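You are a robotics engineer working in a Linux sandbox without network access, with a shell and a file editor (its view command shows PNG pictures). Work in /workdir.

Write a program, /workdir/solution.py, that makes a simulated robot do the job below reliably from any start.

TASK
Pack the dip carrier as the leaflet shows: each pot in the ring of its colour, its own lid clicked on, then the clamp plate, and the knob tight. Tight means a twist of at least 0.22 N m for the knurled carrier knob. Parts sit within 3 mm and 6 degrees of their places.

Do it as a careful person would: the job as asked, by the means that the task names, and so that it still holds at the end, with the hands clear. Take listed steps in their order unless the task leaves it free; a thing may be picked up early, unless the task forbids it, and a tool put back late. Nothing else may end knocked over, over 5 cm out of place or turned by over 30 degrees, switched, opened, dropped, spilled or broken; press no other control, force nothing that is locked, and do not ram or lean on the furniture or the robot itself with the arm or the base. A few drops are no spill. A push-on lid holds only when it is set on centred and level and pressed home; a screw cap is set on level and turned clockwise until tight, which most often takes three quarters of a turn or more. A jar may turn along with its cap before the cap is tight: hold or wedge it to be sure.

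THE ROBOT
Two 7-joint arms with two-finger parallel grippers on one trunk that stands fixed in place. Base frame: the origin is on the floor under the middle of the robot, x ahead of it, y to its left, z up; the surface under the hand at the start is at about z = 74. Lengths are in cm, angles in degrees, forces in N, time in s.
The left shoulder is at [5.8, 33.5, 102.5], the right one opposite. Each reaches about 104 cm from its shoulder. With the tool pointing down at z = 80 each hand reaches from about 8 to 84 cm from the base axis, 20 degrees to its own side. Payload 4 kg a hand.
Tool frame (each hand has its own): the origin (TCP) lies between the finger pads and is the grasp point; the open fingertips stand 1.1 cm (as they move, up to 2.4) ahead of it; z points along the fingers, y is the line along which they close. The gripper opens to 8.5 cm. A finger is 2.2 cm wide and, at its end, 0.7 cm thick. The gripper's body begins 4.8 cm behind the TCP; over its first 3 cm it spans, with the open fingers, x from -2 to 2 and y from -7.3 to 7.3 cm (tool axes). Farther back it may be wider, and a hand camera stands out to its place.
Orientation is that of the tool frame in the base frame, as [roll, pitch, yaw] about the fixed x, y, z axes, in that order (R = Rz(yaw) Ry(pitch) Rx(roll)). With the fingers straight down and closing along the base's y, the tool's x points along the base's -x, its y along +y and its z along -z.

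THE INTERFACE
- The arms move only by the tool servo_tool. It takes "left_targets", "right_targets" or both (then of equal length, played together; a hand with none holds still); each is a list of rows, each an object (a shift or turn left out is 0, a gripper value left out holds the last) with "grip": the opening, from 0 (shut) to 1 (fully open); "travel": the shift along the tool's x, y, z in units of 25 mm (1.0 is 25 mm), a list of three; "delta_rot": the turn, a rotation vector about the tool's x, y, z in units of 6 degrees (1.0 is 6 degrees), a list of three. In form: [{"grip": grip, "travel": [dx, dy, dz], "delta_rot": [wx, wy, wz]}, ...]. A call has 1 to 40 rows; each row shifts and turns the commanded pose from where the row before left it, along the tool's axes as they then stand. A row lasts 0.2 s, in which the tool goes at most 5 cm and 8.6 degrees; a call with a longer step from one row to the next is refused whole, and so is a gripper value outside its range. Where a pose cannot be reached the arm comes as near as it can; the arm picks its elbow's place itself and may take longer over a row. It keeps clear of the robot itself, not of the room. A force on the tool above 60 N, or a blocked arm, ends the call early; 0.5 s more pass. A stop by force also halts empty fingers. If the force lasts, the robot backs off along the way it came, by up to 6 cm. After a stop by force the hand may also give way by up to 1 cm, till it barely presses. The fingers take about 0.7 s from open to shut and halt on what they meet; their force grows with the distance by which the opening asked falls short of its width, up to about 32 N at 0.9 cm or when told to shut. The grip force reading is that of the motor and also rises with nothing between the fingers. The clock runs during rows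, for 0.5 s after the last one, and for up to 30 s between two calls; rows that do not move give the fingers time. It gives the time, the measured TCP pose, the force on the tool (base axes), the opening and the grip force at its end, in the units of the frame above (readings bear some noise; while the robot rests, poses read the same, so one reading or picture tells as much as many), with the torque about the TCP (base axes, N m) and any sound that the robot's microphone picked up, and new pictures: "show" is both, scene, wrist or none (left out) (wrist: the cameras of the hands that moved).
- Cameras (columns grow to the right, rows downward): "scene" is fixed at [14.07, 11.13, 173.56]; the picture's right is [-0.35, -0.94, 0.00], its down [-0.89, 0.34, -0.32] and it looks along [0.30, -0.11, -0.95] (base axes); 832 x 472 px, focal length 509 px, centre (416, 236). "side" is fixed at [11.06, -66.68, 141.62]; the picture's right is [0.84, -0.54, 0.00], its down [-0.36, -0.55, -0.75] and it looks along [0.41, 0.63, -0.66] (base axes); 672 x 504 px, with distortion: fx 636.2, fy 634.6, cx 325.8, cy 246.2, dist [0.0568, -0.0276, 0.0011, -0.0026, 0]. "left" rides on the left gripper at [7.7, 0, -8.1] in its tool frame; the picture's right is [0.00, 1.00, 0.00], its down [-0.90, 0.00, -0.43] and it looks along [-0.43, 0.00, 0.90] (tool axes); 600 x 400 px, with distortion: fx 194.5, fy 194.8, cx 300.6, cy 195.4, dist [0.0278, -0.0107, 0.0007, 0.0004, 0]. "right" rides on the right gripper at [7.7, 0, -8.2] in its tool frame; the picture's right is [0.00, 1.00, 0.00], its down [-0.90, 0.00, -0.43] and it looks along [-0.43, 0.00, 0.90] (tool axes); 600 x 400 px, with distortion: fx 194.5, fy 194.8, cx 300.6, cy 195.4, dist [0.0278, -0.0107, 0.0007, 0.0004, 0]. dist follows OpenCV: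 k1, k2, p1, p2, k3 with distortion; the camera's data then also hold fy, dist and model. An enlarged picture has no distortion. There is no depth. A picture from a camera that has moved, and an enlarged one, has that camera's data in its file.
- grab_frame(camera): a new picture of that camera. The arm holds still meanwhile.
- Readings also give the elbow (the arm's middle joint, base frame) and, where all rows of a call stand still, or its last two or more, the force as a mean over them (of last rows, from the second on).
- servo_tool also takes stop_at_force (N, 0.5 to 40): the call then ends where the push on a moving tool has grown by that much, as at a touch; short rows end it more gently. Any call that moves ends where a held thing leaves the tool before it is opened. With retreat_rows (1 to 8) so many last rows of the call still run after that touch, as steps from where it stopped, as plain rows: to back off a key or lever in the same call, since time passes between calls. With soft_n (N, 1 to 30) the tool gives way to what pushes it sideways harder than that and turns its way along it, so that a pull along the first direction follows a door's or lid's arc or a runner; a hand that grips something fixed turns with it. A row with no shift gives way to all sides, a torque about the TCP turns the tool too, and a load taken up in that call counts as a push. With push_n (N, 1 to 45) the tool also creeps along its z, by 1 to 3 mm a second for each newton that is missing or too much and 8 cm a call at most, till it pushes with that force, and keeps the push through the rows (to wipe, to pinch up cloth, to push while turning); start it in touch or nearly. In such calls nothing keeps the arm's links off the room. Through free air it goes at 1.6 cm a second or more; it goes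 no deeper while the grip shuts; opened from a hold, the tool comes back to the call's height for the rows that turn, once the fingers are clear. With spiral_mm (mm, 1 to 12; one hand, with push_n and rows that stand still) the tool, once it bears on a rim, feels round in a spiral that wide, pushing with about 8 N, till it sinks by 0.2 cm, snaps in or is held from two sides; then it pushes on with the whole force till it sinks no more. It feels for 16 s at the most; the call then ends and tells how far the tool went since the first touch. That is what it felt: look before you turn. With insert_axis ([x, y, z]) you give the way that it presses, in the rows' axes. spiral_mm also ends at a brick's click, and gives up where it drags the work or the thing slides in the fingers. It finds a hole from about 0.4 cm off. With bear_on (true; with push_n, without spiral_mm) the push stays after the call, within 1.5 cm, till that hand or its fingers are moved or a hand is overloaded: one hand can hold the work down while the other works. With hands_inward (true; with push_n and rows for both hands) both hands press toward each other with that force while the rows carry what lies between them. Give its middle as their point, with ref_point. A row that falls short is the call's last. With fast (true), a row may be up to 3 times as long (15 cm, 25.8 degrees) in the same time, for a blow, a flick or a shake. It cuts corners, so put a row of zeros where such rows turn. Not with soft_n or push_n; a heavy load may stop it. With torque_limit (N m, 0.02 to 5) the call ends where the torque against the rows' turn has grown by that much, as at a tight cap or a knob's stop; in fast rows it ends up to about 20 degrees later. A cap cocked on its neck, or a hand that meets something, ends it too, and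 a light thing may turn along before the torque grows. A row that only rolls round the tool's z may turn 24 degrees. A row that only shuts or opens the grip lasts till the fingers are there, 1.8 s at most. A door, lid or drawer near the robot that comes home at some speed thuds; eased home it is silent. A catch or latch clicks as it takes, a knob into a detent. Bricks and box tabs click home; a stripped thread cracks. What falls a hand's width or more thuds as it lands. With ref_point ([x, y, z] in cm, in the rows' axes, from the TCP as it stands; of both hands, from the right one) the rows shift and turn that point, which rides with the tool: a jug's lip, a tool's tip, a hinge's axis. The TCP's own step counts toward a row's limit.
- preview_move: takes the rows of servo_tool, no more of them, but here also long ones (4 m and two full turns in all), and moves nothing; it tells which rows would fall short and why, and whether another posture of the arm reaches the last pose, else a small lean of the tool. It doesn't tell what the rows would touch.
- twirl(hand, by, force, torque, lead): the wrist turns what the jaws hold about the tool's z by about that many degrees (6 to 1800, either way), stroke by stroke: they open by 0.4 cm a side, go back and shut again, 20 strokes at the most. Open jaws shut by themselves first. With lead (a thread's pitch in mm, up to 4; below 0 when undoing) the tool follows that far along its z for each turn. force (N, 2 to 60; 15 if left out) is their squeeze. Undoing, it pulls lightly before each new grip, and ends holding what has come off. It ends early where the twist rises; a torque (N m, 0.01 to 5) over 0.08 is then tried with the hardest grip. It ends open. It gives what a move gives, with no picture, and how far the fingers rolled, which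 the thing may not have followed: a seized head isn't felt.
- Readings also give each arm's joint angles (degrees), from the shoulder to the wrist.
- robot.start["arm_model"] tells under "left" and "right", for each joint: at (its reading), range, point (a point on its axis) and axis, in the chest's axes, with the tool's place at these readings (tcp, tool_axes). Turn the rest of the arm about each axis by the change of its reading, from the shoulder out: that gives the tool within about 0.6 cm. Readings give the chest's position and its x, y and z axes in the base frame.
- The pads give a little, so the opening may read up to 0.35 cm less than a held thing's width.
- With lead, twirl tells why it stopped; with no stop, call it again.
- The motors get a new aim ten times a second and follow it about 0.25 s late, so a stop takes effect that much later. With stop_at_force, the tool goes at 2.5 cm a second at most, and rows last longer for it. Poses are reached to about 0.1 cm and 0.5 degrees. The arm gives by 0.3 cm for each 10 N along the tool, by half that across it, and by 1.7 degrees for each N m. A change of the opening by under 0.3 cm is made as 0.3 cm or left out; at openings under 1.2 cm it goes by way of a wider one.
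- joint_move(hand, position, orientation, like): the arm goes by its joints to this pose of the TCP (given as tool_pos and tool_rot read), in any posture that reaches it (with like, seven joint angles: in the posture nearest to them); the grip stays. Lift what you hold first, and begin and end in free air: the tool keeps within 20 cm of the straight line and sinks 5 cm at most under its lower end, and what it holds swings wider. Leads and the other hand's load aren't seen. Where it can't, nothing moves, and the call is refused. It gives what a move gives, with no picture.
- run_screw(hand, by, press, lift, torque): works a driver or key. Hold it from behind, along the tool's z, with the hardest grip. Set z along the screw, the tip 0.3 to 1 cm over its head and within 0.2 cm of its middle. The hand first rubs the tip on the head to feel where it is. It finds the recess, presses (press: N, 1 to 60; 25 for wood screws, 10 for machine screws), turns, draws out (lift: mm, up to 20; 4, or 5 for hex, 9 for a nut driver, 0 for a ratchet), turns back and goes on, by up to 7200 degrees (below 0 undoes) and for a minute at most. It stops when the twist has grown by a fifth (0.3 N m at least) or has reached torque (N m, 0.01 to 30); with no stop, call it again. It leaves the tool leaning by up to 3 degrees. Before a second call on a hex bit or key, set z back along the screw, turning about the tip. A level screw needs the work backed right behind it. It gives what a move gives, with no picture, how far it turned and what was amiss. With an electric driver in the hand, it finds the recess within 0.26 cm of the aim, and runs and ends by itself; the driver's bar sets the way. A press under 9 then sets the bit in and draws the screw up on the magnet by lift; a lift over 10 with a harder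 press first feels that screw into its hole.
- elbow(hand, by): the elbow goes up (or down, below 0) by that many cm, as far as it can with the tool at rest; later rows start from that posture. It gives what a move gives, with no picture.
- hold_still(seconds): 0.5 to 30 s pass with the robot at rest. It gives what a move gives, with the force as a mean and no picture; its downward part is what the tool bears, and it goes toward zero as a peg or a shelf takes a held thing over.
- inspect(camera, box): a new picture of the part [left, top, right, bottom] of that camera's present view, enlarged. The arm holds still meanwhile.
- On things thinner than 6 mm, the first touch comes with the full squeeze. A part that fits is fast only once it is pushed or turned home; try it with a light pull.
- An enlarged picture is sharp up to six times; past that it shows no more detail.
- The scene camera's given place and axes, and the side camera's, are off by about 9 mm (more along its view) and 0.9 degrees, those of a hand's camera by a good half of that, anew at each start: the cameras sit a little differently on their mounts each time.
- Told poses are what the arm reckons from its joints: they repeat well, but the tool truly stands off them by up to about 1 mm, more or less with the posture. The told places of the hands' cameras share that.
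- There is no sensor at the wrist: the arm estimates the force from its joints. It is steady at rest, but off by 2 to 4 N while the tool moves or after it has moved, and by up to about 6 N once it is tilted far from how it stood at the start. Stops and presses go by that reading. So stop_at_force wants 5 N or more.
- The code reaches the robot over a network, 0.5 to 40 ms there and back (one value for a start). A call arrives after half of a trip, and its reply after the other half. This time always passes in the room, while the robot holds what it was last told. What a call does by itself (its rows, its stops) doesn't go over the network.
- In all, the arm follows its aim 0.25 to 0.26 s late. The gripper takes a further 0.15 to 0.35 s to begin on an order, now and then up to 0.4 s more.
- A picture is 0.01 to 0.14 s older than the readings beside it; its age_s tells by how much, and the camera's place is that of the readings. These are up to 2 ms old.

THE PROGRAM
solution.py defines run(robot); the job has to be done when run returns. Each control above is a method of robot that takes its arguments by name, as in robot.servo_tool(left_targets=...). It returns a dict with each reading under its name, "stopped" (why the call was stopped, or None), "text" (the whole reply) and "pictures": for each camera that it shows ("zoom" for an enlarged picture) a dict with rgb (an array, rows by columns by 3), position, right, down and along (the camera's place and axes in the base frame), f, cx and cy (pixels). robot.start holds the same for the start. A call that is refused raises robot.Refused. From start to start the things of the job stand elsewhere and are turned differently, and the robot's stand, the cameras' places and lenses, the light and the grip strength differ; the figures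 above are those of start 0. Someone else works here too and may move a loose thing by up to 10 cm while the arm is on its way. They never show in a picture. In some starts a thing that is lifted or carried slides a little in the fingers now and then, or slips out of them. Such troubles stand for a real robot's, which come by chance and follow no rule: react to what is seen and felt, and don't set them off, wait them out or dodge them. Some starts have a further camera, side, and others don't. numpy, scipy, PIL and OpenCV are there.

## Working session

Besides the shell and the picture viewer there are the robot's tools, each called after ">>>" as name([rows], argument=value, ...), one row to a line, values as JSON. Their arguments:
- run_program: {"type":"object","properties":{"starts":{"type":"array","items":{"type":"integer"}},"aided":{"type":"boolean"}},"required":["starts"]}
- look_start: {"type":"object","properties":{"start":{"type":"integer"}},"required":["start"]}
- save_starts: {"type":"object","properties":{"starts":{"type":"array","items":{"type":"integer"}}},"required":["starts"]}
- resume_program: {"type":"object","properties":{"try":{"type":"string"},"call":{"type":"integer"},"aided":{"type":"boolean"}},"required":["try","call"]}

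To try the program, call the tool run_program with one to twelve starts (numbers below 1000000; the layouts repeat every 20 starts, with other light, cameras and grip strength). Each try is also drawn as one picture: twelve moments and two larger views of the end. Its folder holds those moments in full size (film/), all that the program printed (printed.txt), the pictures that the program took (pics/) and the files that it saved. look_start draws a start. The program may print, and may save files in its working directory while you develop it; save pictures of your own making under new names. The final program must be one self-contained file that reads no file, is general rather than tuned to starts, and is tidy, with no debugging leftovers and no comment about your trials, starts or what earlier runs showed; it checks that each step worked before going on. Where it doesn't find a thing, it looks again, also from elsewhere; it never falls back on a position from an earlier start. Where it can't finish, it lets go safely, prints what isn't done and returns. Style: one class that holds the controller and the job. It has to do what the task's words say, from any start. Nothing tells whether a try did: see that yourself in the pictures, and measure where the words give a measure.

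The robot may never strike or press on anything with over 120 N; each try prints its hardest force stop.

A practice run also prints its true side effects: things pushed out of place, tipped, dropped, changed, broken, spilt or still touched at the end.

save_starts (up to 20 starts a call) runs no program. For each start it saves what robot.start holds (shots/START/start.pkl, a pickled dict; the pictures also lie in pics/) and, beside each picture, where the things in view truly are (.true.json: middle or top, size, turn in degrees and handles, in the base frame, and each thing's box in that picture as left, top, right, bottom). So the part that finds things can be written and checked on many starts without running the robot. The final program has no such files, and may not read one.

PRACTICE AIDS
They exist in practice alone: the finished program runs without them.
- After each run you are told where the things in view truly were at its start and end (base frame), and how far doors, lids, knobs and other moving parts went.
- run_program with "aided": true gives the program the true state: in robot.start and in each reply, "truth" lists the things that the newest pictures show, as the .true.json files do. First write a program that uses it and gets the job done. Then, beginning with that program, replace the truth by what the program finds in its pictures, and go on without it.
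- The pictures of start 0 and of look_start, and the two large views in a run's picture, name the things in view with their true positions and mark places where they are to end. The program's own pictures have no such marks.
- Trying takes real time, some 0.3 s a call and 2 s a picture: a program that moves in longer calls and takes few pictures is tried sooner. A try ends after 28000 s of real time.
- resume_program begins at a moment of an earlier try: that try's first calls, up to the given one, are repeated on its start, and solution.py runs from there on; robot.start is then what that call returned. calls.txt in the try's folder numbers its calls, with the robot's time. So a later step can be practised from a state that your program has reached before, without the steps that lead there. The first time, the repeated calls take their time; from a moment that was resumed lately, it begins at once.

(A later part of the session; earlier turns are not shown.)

>>> run_program(starts=[640001,640003,640005,640007,640009,640010,640012,640014,640016,640018])

```text
start 640001: the program ran to its end; ended at 818 s after 455 calls; force stops 0; side effects: none; picture: runs/067_start640001/film.png
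truly, at the start (base frame, cm): slate dip carrier middle [52.6, 1.1, 78.5], turned -91.0 degrees; red dip pot middle [37.0, -14.6, 76.6], turned -132.0 degrees; yellow dip pot middle [52.9, 19.0, 76.8], turned 86.0 degrees; green dip pot middle [41.8, 19.0, 76.8], turned 90.0 degrees; blue dip pot middle [60.8, -36.2, 76.8], turned 48.0 degrees; white dip pot middle [43.4, 28.2, 76.8], turned -46.0 degrees; clamp plate middle [61.6, -18.5, 75.6], turned 90.0 degrees; red dip lid middle [59.8, 19.0, 75.3], turned 90.0 degrees; yellow dip lid middle [50.0, -17.0, 75.3], turned 90.0 degrees; green dip lid middle [59.7, 31.7, 75.3], turned 8.0 degrees; blue dip lid middle [50.8, 28.0, 75.3], turned 90.0 degrees; white dip lid middle [39.1, -28.6, 75.3], turned 168.0 degrees; knurled carrier knob middle [47.3, -34.7, 76.0], turned 67.0 degrees; dip pot board middle [52.8, 26.0, 74.4], turned -90.0 degrees; dip lid board middle [52.8, -24.0, 74.4], turned -90.0 degrees
truly, at the end (base frame, cm): slate dip carrier middle [52.6, 1.1, 78.5], turned -92.0 degrees; red dip pot middle [45.8, 1.2, 77.6], turned -166.0 degrees; yellow dip pot middle [50.4, -5.3, 77.6], turned 65.0 degrees; green dip pot middle [58.0, -3.0, 77.6], turned 59.0 degrees; blue dip pot middle [58.2, 4.9, 77.6], turned -16.0 degrees; white dip pot middle [50.8, 7.6, 77.6], turned -86.0 degrees; clamp plate middle [52.6, 1.1, 80.7], turned 119.0 degrees; red dip lid middle [45.9, 1.2, 79.4], turned 24.0 degrees; yellow dip lid middle [50.4, -5.2, 79.3], turned 101.0 degrees; green dip lid middle [58.0, -3.0, 79.4], turned 4.0 degrees; blue dip lid middle [58.2, 4.9, 79.3], turned 68.0 degrees; white dip lid middle [50.8, 7.6, 79.3], turned 166.0 degrees; knurled carrier knob middle [52.6, 1.1,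 82.8], turned 35.0 degrees; dip pot board middle [52.8, 26.0, 74.4], turned -90.0 degrees; dip lid board middle [52.8, -24.0, 74.4], turned -90.0 degrees
yellow pot: it slipped out of the fingers
the carrier is packed

start 640003: the program ran to its end; ended at 919 s after 506 calls; force stops 0; side effects: none; picture: runs/067_start640003/film.png
truly, at the start (base frame, cm): slate dip carrier middle [42.8, 1.0, 78.5], turned -90.0 degrees; red dip pot middle [28.9, -13.3, 76.8], turned 11.0 degrees; yellow dip pot middle [42.7, 15.4, 76.8], turned 85.0 degrees; green dip pot middle [31.8, 19.0, 76.8], turned 90.0 degrees; blue dip pot middle [32.8, -35.1, 76.8], turned 124.0 degrees; white dip pot middle [31.8, 26.1, 76.8], turned -61.0 degrees; clamp plate middle [51.6, -18.5, 75.6], turned 90.0 degrees; red dip lid middle [52.3, 18.3, 75.3], turned 57.0 degrees; yellow dip lid middle [40.0, -17.0, 75.3], turned 90.0 degrees; green dip lid middle [49.8, 28.0, 75.3], turned 90.0 degrees; blue dip lid middle [40.8, 28.0, 75.3], turned 90.0 degrees; white dip lid middle [24.0, -21.4, 74.5], turned -176.0 degrees; knurled carrier knob middle [53.1, -27.4, 76.0], turned 175.0 degrees; dip lid board middle [42.8, -24.0, 74.4], turned -90.0 degrees; dip pot board middle [42.8, 26.0, 74.4], turned -90.0 degrees; dip carrier leaflet middle [71.3, -2.8, 87.3], turned -85.0 degrees
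truly, at the end (base frame, cm): slate dip carrier middle [42.7, 1.0, 78.5], turned -90.0 degrees; red dip pot middle [36.0, 1.0, 77.6], turned 25.0 degrees; yellow dip pot middle [40.6, -5.5, 77.6], turned 62.0 degrees; green dip pot middle [48.3, -3.1, 77.6], turned 61.0 degrees; blue dip pot middle [48.3, 4.9, 77.6], turned -79.0 degrees; white dip pot middle [40.6, 7.5, 77.6], turned -73.0 degrees; clamp plate middle [42.7, 0.9, 80.7], turned 114.0 degrees; red dip lid middle [36.0, 1.0, 79.4], turned -3.0 degrees; yellow dip lid middle [40.7, -5.5, 79.3], turned 102.0 degrees; green dip lid middle [48.3, -3.1, 79.3], turned 92.0 degrees; blue dip lid middle [48.3, 4.9, 79.4], turned 71.0 degrees; white dip lid middle [40.7, 7.5, 79.3], turned -172.0 degrees; knurled carrier knob middle [42.7, 1.0, 82.8], turned 131.0 degrees; dip pot board middle [42.8, 26.0, 74.4], turned -90.0 degrees; dip lid board middle [42.8, -24.0, 74.4], turned -90.0 degrees; tea towel middle [71.7, 51.9, 76.2], its own corners [[73.0, 65.5, 74.1], [65.9, 51.3, 74.1], [79.4, 40.5, 74.1], [74.0, 48.9, 79.4]], 19% lying open
blue pot: it slipped out of the fingers
blue pot: it slipped out of the fingers
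blue pot: it had toppled and was turned
the carrier is packed

start 640005: the program ran to its end; ended at 809 s after 446 calls; force stops 0; side effects: none; picture: runs/067_start640005/film.png
truly, at the start (base frame, cm): slate dip carrier middle [45.5, 1.0, 78.5], turned -89.0 degrees; red dip pot middle [28.8, -16.4, 76.8], turned -144.0 degrees; yellow dip pot middle [42.1, 18.5, 76.8], turned -90.0 degrees; green dip pot middle [32.1, 22.7, 76.8], turned 166.0 degrees; blue dip pot middle [37.9, -33.0, 76.8], turned 4.0 degrees; white dip pot middle [30.8, 32.0, 76.8], turned -106.0 degrees; clamp plate middle [51.9, -18.3, 75.6], turned 90.0 degrees; red dip lid middle [49.8, 20.0, 75.3], turned 91.0 degrees; yellow dip lid middle [38.4, -14.0, 75.3], turned 1.0 degrees; green dip lid middle [50.3, 32.0, 75.3], turned 28.0 degrees; blue dip lid middle [40.8, 28.0, 75.3], turned -168.0 degrees; white dip lid middle [52.9, -41.9, 74.5], turned 69.0 degrees; knurled carrier knob middle [53.1, -29.4, 76.0], turned 175.0 degrees; dip pot board middle [42.6, 26.8, 74.4], turned -89.0 degrees; dip lid board middle [43.1, -23.8, 74.4], turned -90.0 degrees; dip carrier leaflet middle [73.6, 1.0, 87.3], turned -84.0 degrees
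truly, at the end (base frame, cm): slate dip carrier middle [45.5, 1.0, 78.5], turned -89.0 degrees; red dip pot middle [38.8, 0.8, 77.6], turned -84.0 degrees; yellow dip pot middle [43.7, -5.5, 77.6], turned -114.0 degrees; green dip pot middle [51.1, -3.0, 77.6], turned 108.0 degrees; blue dip pot middle [51.0, 5.0, 77.6], turned -58.0 degrees; white dip pot middle [43.4, 7.4, 77.6], turned -132.0 degrees; clamp plate middle [45.6, 0.9, 80.7], turned 113.0 degrees; red dip lid middle [38.8, 0.8, 79.3], turned 34.0 degrees; yellow dip lid middle [43.7, -5.5, 79.3], turned 13.0 degrees; green dip lid middle [51.1, -3.0, 79.4], turned -15.0 degrees; blue dip lid middle [51.0, 5.0, 79.3], turned 169.0 degrees; white dip lid middle [43.4, 7.4, 79.4], turned 85.0 degrees; knurled carrier knob middle [45.5, 1.0, 82.8], turned 122.0 degrees; dip pot board middle [42.6, 26.8, 74.4], turned -89.0 degrees; dip lid board middle [43.1, -23.8, 74.4], turned -90.0 degrees; tea towel middle [71.7, 51.9, 76.2], its own corners [[73.0, 65.5, 74.1], [65.9, 51.3, 74.1], [79.4, 40.5, 74.1], [73.9, 48.9, 79.4]], 19% lying open
red pot: it slipped out of the fingers
the carrier is packed

start 640007: the program ran to its end; ended at 745 s after 412 calls; force stops 0; side effects: none; picture: runs/067_start640007/film.png
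truly, at the start (base frame, cm): slate dip carrier middle [52.8, 1.0, 78.5], turned -90.0 degrees; red dip pot middle [40.0, -13.6, 76.8], turned -104.0 degrees; yellow dip pot middle [48.1, 16.2, 76.8], turned -177.0 degrees; green dip pot middle [40.9, 17.9, 76.8], turned 168.0 degrees; blue dip pot middle [58.0, -37.6, 76.6], turned -101.0 degrees; white dip pot middle [41.8, 28.0, 76.8], turned 90.0 degrees; clamp plate middle [61.6, -18.5, 75.6], turned 90.0 degrees; red dip lid middle [62.3, 16.8, 75.3], turned 67.0 degrees; yellow dip lid middle [50.0, -17.0, 75.3], turned 90.0 degrees; green dip lid middle [62.4, 25.7, 75.3], turned 52.0 degrees; blue dip lid middle [48.9, 27.7, 75.3], turned 165.0 degrees; white dip lid middle [45.4, -35.2, 75.3], turned 41.0 degrees; knurled carrier knob middle [60.8, -28.5, 76.0], turned 140.0 degrees; dip lid board middle [52.8, -24.0, 74.4], turned -90.0 degrees; dip pot board middle [52.8, 26.0, 74.4], turned -90.0 degrees; dip carrier leaflet middle [82.1, 3.1, 87.3], turned -94.0 degrees
truly, at the end (base frame, cm): slate dip carrier middle [52.8, 1.0, 78.5], turned -90.0 degrees; red dip pot middle [46.1, 1.0, 77.6], turned -96.0 degrees; yellow dip pot middle [50.8, -5.4, 77.6], turned -178.0 degrees; green dip pot middle [58.4, -3.0, 77.6], turned 139.0 degrees; blue dip pot middle [58.4, 4.9, 77.6], turned -150.0 degrees; white dip pot middle [50.8, 7.5, 77.6], turned 92.0 degrees; clamp plate middle [52.8, 1.0, 80.7], turned 111.0 degrees; red dip lid middle [46.1, 1.0, 79.3], turned 77.0 degrees; yellow dip lid middle [50.8, -5.4, 79.3], turned 102.0 degrees; green dip lid middle [58.4, -3.0, 79.4], turned 14.0 degrees; blue dip lid middle [58.4, 4.9, 79.3], turned 146.0 degrees; white dip lid middle [50.8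, 7.5, 79.4], turned 50.0 degrees; knurled carrier knob middle [52.8, 1.0, 82.8], turned 86.0 degrees; dip pot board middle [52.8, 26.0, 74.4], turned -90.0 degrees; dip lid board middle [52.8, -24.0, 74.4], turned -90.0 degrees
the carrier is packed

start 640009: the program ran to its end; ended at 784 s after 429 calls; force stops 0; side effects: none; picture: runs/067_start640009/film.png
truly, at the start (base frame, cm): slate dip carrier middle [47.1, -4.0, 78.5], turned 1.0 degrees; red dip pot middle [28.1, -21.9, 76.8], turned -63.0 degrees; yellow dip pot middle [34.4, 18.5, 76.8], turned 76.0 degrees; green dip pot middle [32.0, 10.8, 76.8], turned -83.0 degrees; blue dip pot middle [48.4, -34.6, 76.8], turned -62.0 degrees; white dip pot middle [31.7, 26.3, 76.8], turned -170.0 degrees; clamp plate middle [51.6, -23.8, 75.6], turned 88.0 degrees; red dip lid middle [50.0, 14.8, 75.3], turned 93.0 degrees; yellow dip lid middle [40.1, -21.9, 75.3], turned 88.0 degrees; green dip lid middle [49.7, 23.8, 75.3], turned 93.0 degrees; blue dip lid middle [41.0, 26.4, 75.3], turned -71.0 degrees; white dip lid middle [25.9, -31.4, 75.0], turned 165.0 degrees; knurled carrier knob middle [42.1, -42.6, 75.5], turned -170.0 degrees; dip pot board middle [42.7, 21.5, 74.4], turned -87.0 degrees; dip lid board middle [42.7, -29.0, 74.4], turned -92.0 degrees; dip carrier leaflet middle [73.9, -2.5, 87.3], turned -81.0 degrees
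truly, at the end (base frame, cm): slate dip carrier middle [47.1, -4.0, 78.5], turned 0.0 degrees; red dip pot middle [47.3, -10.8, 77.6], turned -97.0 degrees; yellow dip pot middle [53.6, -6.0, 77.6], turned 124.0 degrees; green dip pot middle [51.1, 1.5, 77.6], turned -84.0 degrees; blue dip pot middle [43.2, 1.4, 77.6], turned 28.0 degrees; white dip pot middle [40.7, -6.1, 77.6], turned 151.0 degrees; clamp plate middle [47.1, -4.0, 80.7], turned 112.0 degrees; red dip lid middle [47.3, -10.8, 79.3], turned 69.0 degrees; yellow dip lid middle [53.6, -5.9, 79.3], turned 130.0 degrees; green dip lid middle [51.1, 1.4, 79.3], turned 82.0 degrees; blue dip lid middle [43.2, 1.4, 79.3], turned -125.0 degrees; white dip lid middle [40.7, -6.0, 79.3], turned 160.0 degrees; knurled carrier knob middle [47.1, -4.0, 82.8], turned 146.0 degrees; dip lid board middle [42.7, -29.0, 74.4], turned -92.0 degrees; dip pot board middle [42.7, 21.5, 74.4], turned -87.0 degrees; tea towel middle [71.7, 46.9, 76.2], its own corners [[73.0, 60.5, 74.1], [65.9, 46.3, 74.1], [79.4, 35.5, 74.1], [73.9, 43.9, 79.4]], 19% lying open
blue pot: it slipped out of the fingers
the carrier is packed

start 640010: the program ran to its end; ended at 590 s after 368 calls; force stops 0; side effects: none; picture: runs/067_start640010/film.png
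truly, at the start (base frame, cm): slate dip carrier middle [52.8, 1.0, 78.5], turned -90.0 degrees; red dip pot middle [39.0, -17.5, 76.8], turned -8.0 degrees; yellow dip pot middle [48.1, 17.0, 76.8], turned 87.0 degrees; green dip pot middle [41.8, 19.0, 76.8], turned 90.0 degrees; blue dip pot middle [35.4, -25.4, 76.0], turned -3.0 degrees; white dip pot middle [41.3, 30.6, 76.8], turned -108.0 degrees; clamp plate middle [61.6, -18.5, 75.6], turned 90.0 degrees; red dip lid middle [61.3, 16.3, 75.3], turned 178.0 degrees; yellow dip lid middle [50.0, -17.0, 75.3], turned 90.0 degrees; green dip lid middle [59.8, 28.0, 75.3], turned 90.0 degrees; blue dip lid middle [50.8, 28.0, 75.3], turned 90.0 degrees; white dip lid middle [51.5, -33.2, 75.3], turned 111.0 degrees; knurled carrier knob middle [43.3, -32.5, 76.0], turned 40.0 degrees; dip pot board middle [52.8, 26.0, 74.4], turned -90.0 degrees; dip lid board middle [52.8, -24.0, 74.4], turned -90.0 degrees
truly, at the end (base frame, cm): slate dip carrier middle [52.8, 1.0, 78.5], turned -90.0 degrees; red dip pot middle [46.1, 1.0, 77.6], turned 43.0 degrees; yellow dip pot middle [50.7, -5.4, 77.6], turned 103.0 degrees; green dip pot middle [44.0, 11.3, 76.4], turned 89.0 degrees; blue dip pot middle [58.3, 5.0, 77.6], turned 36.0 degrees; white dip pot middle [50.7, 7.5, 77.6], turned -74.0 degrees; clamp plate middle [61.6, -18.5, 75.6], turned 90.0 degrees; red dip lid middle [61.3, 16.3, 75.3], turned 178.0 degrees; yellow dip lid middle [50.0, -17.0, 75.3], turned 90.0 degrees; green dip lid middle [59.8, 28.0, 75.3], turned 90.0 degrees; blue dip lid middle [50.8, 28.0, 75.3], turned 90.0 degrees; white dip lid middle [51.5, -33.2, 75.3], turned 111.0 degrees; knurled carrier knob middle [43.3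, -32.5, 76.0], turned 40.0 degrees; dip pot board middle [52.8, 26.0, 74.4], turned -90.0 degrees; dip lid board middle [52.8, -24.0, 74.4], turned -90.0 degrees
green pot: it slipped out of the fingers
green pot: the arm can't reach its place
green pot: the arm can't reach its place
green pot: the arm can't reach its place
green pot: the arm can't reach its place
green pot: the arm can't reach its place
green pot: the arm can't reach its place
green pot: it slipped out of the fingers
not done: green pot, white lid, blue lid, green lid, yellow lid, red lid, plate, knob

start 640012: the program ran to its end; ended at 794 s after 444 calls; force stops 0; side effects: none; picture: runs/067_start640012/film.png
truly, at the start (base frame, cm): slate dip carrier middle [41.4, -3.9, 78.5], turned -88.0 degrees; red dip pot middle [29.6, -21.6, 76.8], turned 0.0 degrees; yellow dip pot middle [40.8, 14.0, 76.8], turned 90.0 degrees; green dip pot middle [32.2, 13.0, 76.8], turned -53.0 degrees; blue dip pot middle [38.9, -29.6, 76.8], turned -42.0 degrees; white dip pot middle [35.0, 25.8, 76.8], turned 8.0 degrees; clamp plate middle [51.6, -23.5, 75.6], turned 90.0 degrees; red dip lid middle [49.8, 14.0, 75.3], turned 90.0 degrees; yellow dip lid middle [41.0, -19.6, 75.3], turned 73.0 degrees; green dip lid middle [49.8, 23.0, 75.3], turned 90.0 degrees; blue dip lid middle [42.2, 22.0, 75.3], turned 7.0 degrees; white dip lid middle [49.1, -34.4, 75.3], turned 73.0 degrees; knurled carrier knob middle [28.1, -38.6, 76.0], turned -8.0 degrees; dip pot board middle [42.8, 21.0, 74.4], turned -90.0 degrees; dip lid board middle [42.8, -29.0, 74.4], turned -90.0 degrees; dip carrier leaflet middle [70.9, -6.1, 87.3], turned -86.0 degrees
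truly, at the end (base frame, cm): slate dip carrier middle [41.4, -3.9, 78.5], turned -88.0 degrees; red dip pot middle [34.7, -4.2, 77.6], turned 79.0 degrees; yellow dip pot middle [39.5, -10.4, 77.6], turned 69.0 degrees; green dip pot middle [47.1, -7.7, 77.6], turned -66.0 degrees; blue dip pot middle [46.8, 0.3, 77.6], turned -49.0 degrees; white dip pot middle [39.1, 2.6, 77.6], turned 53.0 degrees; clamp plate middle [41.5, -3.9, 80.7], turned 130.0 degrees; red dip lid middle [34.7, -4.2, 79.3], turned 16.0 degrees; yellow dip lid middle [39.5, -10.4, 79.4], turned 85.0 degrees; green dip lid middle [47.1, -7.7, 79.3], turned 59.0 degrees; blue dip lid middle [46.8, 0.3, 79.3], turned -9.0 degrees; white dip lid middle [39.1, 2.6, 79.3], turned 150.0 degrees; knurled carrier knob middle [41.4, -3.9, 82.8], turned -96.0 degrees; dip lid board middle [42.8, -29.0, 74.4], turned -90.0 degrees; dip pot board middle [42.8, 21.0, 74.4], turned -90.0 degrees; tea towel middle [71.7, 46.9, 76.2], its own corners [[73.0, 60.5, 74.1], [65.9, 46.3, 74.1], [79.4, 35.5, 74.1], [73.9, 43.9, 79.4]], 19% lying open
the carrier is packed

start 640014: the program ran to its end; ended at 793 s after 436 calls; force stops 0; side effects: none; picture: runs/067_start640014/film.png
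truly, at the start (base frame, cm): slate dip carrier middle [54.2, 5.6, 78.5], turned -89.0 degrees; red dip pot middle [69.0, -24.3, 76.5], turned 163.0 degrees; yellow dip pot middle [50.7, 24.4, 76.8], turned 128.0 degrees; green dip pot middle [43.7, 23.1, 76.8], turned 88.0 degrees; blue dip pot middle [51.8, -28.1, 76.8], turned -14.0 degrees; white dip pot middle [41.1, 30.0, 76.8], turned 159.0 degrees; clamp plate middle [61.6, -13.5, 75.6], turned 90.0 degrees; red dip lid middle [59.1, 23.7, 75.3], turned 90.0 degrees; yellow dip lid middle [50.0, -12.0, 75.3], turned 90.0 degrees; green dip lid middle [59.2, 32.7, 75.3], turned 90.0 degrees; blue dip lid middle [50.2, 32.8, 75.3], turned 90.0 degrees; white dip lid middle [43.3, -29.0, 75.3], turned -105.0 degrees; knurled carrier knob middle [64.0, -32.7, 75.5], turned 16.0 degrees; dip lid board middle [52.8, -19.0, 74.4], turned -90.0 degrees; dip pot board middle [52.1, 30.8, 74.4], turned -90.0 degrees; dip carrier leaflet middle [83.8, 9.5, 87.3], turned -80.0 degrees
truly, at the end (base frame, cm): slate dip carrier middle [54.2, 5.6, 78.5], turned -89.0 degrees; red dip pot middle [47.5, 5.5, 77.6], turned -176.0 degrees; yellow dip pot middle [52.2, -0.8, 77.6], turned 115.0 degrees; green dip pot middle [59.8, 1.7, 77.6], turned 55.0 degrees; blue dip pot middle [59.7, 9.7, 77.6], turned 31.0 degrees; white dip pot middle [52.1, 12.1, 77.6], turned 140.0 degrees; clamp plate middle [54.2, 5.7, 80.7], turned 109.0 degrees; red dip lid middle [47.5, 5.5, 79.3], turned 24.0 degrees; yellow dip lid middle [52.2, -0.8, 79.3], turned 106.0 degrees; green dip lid middle [59.8, 1.7, 79.4], turned 46.0 degrees; blue dip lid middle [59.7, 9.7, 79.3], turned 72.0 degrees; white dip lid middle [52.1, 12.1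, 79.4], turned -103.0 degrees; knurled carrier knob middle [54.2, 5.6, 82.8], turned 8.0 degrees; dip pot board middle [52.1, 30.8, 74.4], turned -90.0 degrees; dip lid board middle [52.8, -19.0, 74.4], turned -90.0 degrees
the carrier is packed

start 640016: the program ran to its end; ended at 766 s after 423 calls; force stops 0; side effects: none; picture: runs/067_start640016/film.png
truly, at the start (base frame, cm): slate dip carrier middle [42.8, -4.0, 78.5], turned -90.0 degrees; red dip pot middle [31.8, -22.0, 76.8], turned 90.0 degrees; yellow dip pot middle [42.1, 13.2, 76.8], turned -6.0 degrees; green dip pot middle [31.8, 14.0, 76.8], turned 90.0 degrees; blue dip pot middle [52.5, -40.7, 76.8], turned 111.0 degrees; white dip pot middle [31.8, 23.0, 76.8], turned 90.0 degrees; clamp plate middle [51.6, -23.5, 75.6], turned 90.0 degrees; red dip lid middle [49.8, 14.0, 75.3], turned 90.0 degrees; yellow dip lid middle [40.5, -24.0, 75.3], turned 83.0 degrees; green dip lid middle [49.2, 26.9, 75.3], turned -128.0 degrees; blue dip lid middle [40.8, 23.0, 75.3], turned 90.0 degrees; white dip lid middle [38.9, -40.9, 75.3], turned 165.0 degrees; knurled carrier knob middle [53.3, -33.4, 76.0], turned 86.0 degrees; dip pot board middle [42.8, 21.0, 74.4], turned -90.0 degrees; dip carrier leaflet middle [73.6, -0.7, 87.3], turned -102.0 degrees; dip lid board middle [42.8, -29.0, 74.4], turned -90.0 degrees
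truly, at the end (base frame, cm): slate dip carrier middle [38.5, -5.0, 78.5], turned -90.0 degrees; red dip pot middle [31.7, -5.0, 77.6], turned 115.0 degrees; yellow dip pot middle [36.5, -11.4, 77.6], turned 15.0 degrees; green dip pot middle [44.1, -9.0, 77.6], turned 73.0 degrees; blue dip pot middle [44.1, -1.1, 77.6], turned 52.0 degrees; white dip pot middle [36.5, 1.5, 77.6], turned 83.0 degrees; clamp plate middle [38.6, -5.1, 80.7], turned 119.0 degrees; red dip lid middle [31.7, -5.0, 79.3], turned 33.0 degrees; yellow dip lid middle [36.5, -11.4, 79.3], turned 92.0 degrees; green dip lid middle [44.1, -9.0, 79.3], turned -161.0 degrees; blue dip lid middle [44.1, -1.1, 79.3], turned 65.0 degrees; white dip lid middle [36.5, 1.4, 79.3], turned -174.0 degrees; knurled carrier knob middle [38.5, -5.0, 82.8], turned 17.0 degrees; dip lid board middle [42.8, -29.0, 74.4], turned -90.0 degrees; dip pot board middle [42.8, 21.0, 74.4], turned -90.0 degrees; tea towel middle [71.7, 46.9, 76.2], its own corners [[73.0, 60.5, 74.1], [65.9, 46.3, 74.1], [79.4, 35.5, 74.1], [73.9, 43.9, 79.4]], 19% lying open
the carrier is packed

start 640018: the program ran to its end; ended at 764 s after 420 calls; force stops 0; side effects: none; picture: runs/067_start640018/film.png
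truly, at the start (base frame, cm): slate dip carrier middle [49.6, -3.9, 78.5], turned -88.0 degrees; red dip pot middle [36.0, -20.5, 76.8], turned -151.0 degrees; yellow dip pot middle [43.0, 12.0, 76.8], turned 17.0 degrees; green dip pot middle [35.9, 14.5, 76.8], turned 89.0 degrees; blue dip pot middle [29.5, -30.0, 76.0], turned 158.0 degrees; white dip pot middle [38.5, 20.5, 76.8], turned 0.0 degrees; clamp plate middle [56.6, -23.5, 75.6], turned 90.0 degrees; red dip lid middle [53.9, 14.0, 75.3], turned 89.0 degrees; yellow dip lid middle [45.0, -22.0, 75.3], turned 90.0 degrees; green dip lid middle [56.5, 24.3, 75.3], turned 146.0 degrees; blue dip lid middle [45.8, 26.4, 75.3], turned 161.0 degrees; white dip lid middle [40.1, -38.2, 75.3], turned 35.0 degrees; knurled carrier knob middle [51.3, -41.0, 76.0], turned 93.0 degrees; dip lid board middle [47.8, -29.0, 74.4], turned -90.0 degrees; dip pot board middle [47.1, 21.2, 74.4], turned -91.0 degrees; dip carrier leaflet middle [78.7, -11.7, 87.3], turned -102.0 degrees
truly, at the end (base frame, cm): slate dip carrier middle [49.6, -3.9, 78.5], turned -88.0 degrees; red dip pot middle [42.9, -4.2, 77.6], turned -136.0 degrees; yellow dip pot middle [47.7, -10.3, 77.6], turned 18.0 degrees; green dip pot middle [55.2, -7.8, 77.6], turned 69.0 degrees; blue dip pot middle [55.0, 0.2, 77.6], turned -146.0 degrees; white dip pot middle [47.4, 2.6, 77.6], turned -9.0 degrees; clamp plate middle [49.5, -4.0, 80.7], turned 113.0 degrees; red dip lid middle [42.9, -4.2, 79.3], turned 71.0 degrees; yellow dip lid middle [47.7, -10.3, 79.3], turned 102.0 degrees; green dip lid middle [55.2, -7.8, 79.4], turned 111.0 degrees; blue dip lid middle [55.0, 0.2, 79.3], turned 137.0 degrees; white dip lid middle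 [47.4, 2.6, 79.4], turned 119.0 degrees; knurled carrier knob middle [49.6, -3.9, 82.8], turned 47.0 degrees; dip lid board middle [47.8, -29.0, 74.4], turned -90.0 degrees; dip pot board middle [47.1, 21.2, 74.4], turned -91.0 degrees
the carrier is packed
```

```bash
cd /workdir; ls runs | tail -15; ls runs/067_start640010; cat runs/067_start640010/printed.txt; wc -l runs/067_start640010/calls.txt
```

```text
065_start823412
066_start211
066_start217
066_start70006
066_start9
067_start640001
067_start640003
067_start640005
067_start640007
067_start640009
067_start640010
067_start640012
067_start640014
067_start640016
067_start640018
calls.txt
film
film.png
pics
printed.txt
solution.py
green pot: it slipped out of the fingers
green pot: the arm can't reach its place
green pot: the arm can't reach its place
green pot: the arm can't reach its place
green pot: the arm can't reach its place
green pot: the arm can't reach its place
green pot: the arm can't reach its place
green pot: it slipped out of the fingers
not done: green pot, white lid, blue lid, green lid, yellow lid, red lid, plate, knob
368 runs/067_start640010/calls.txt
```

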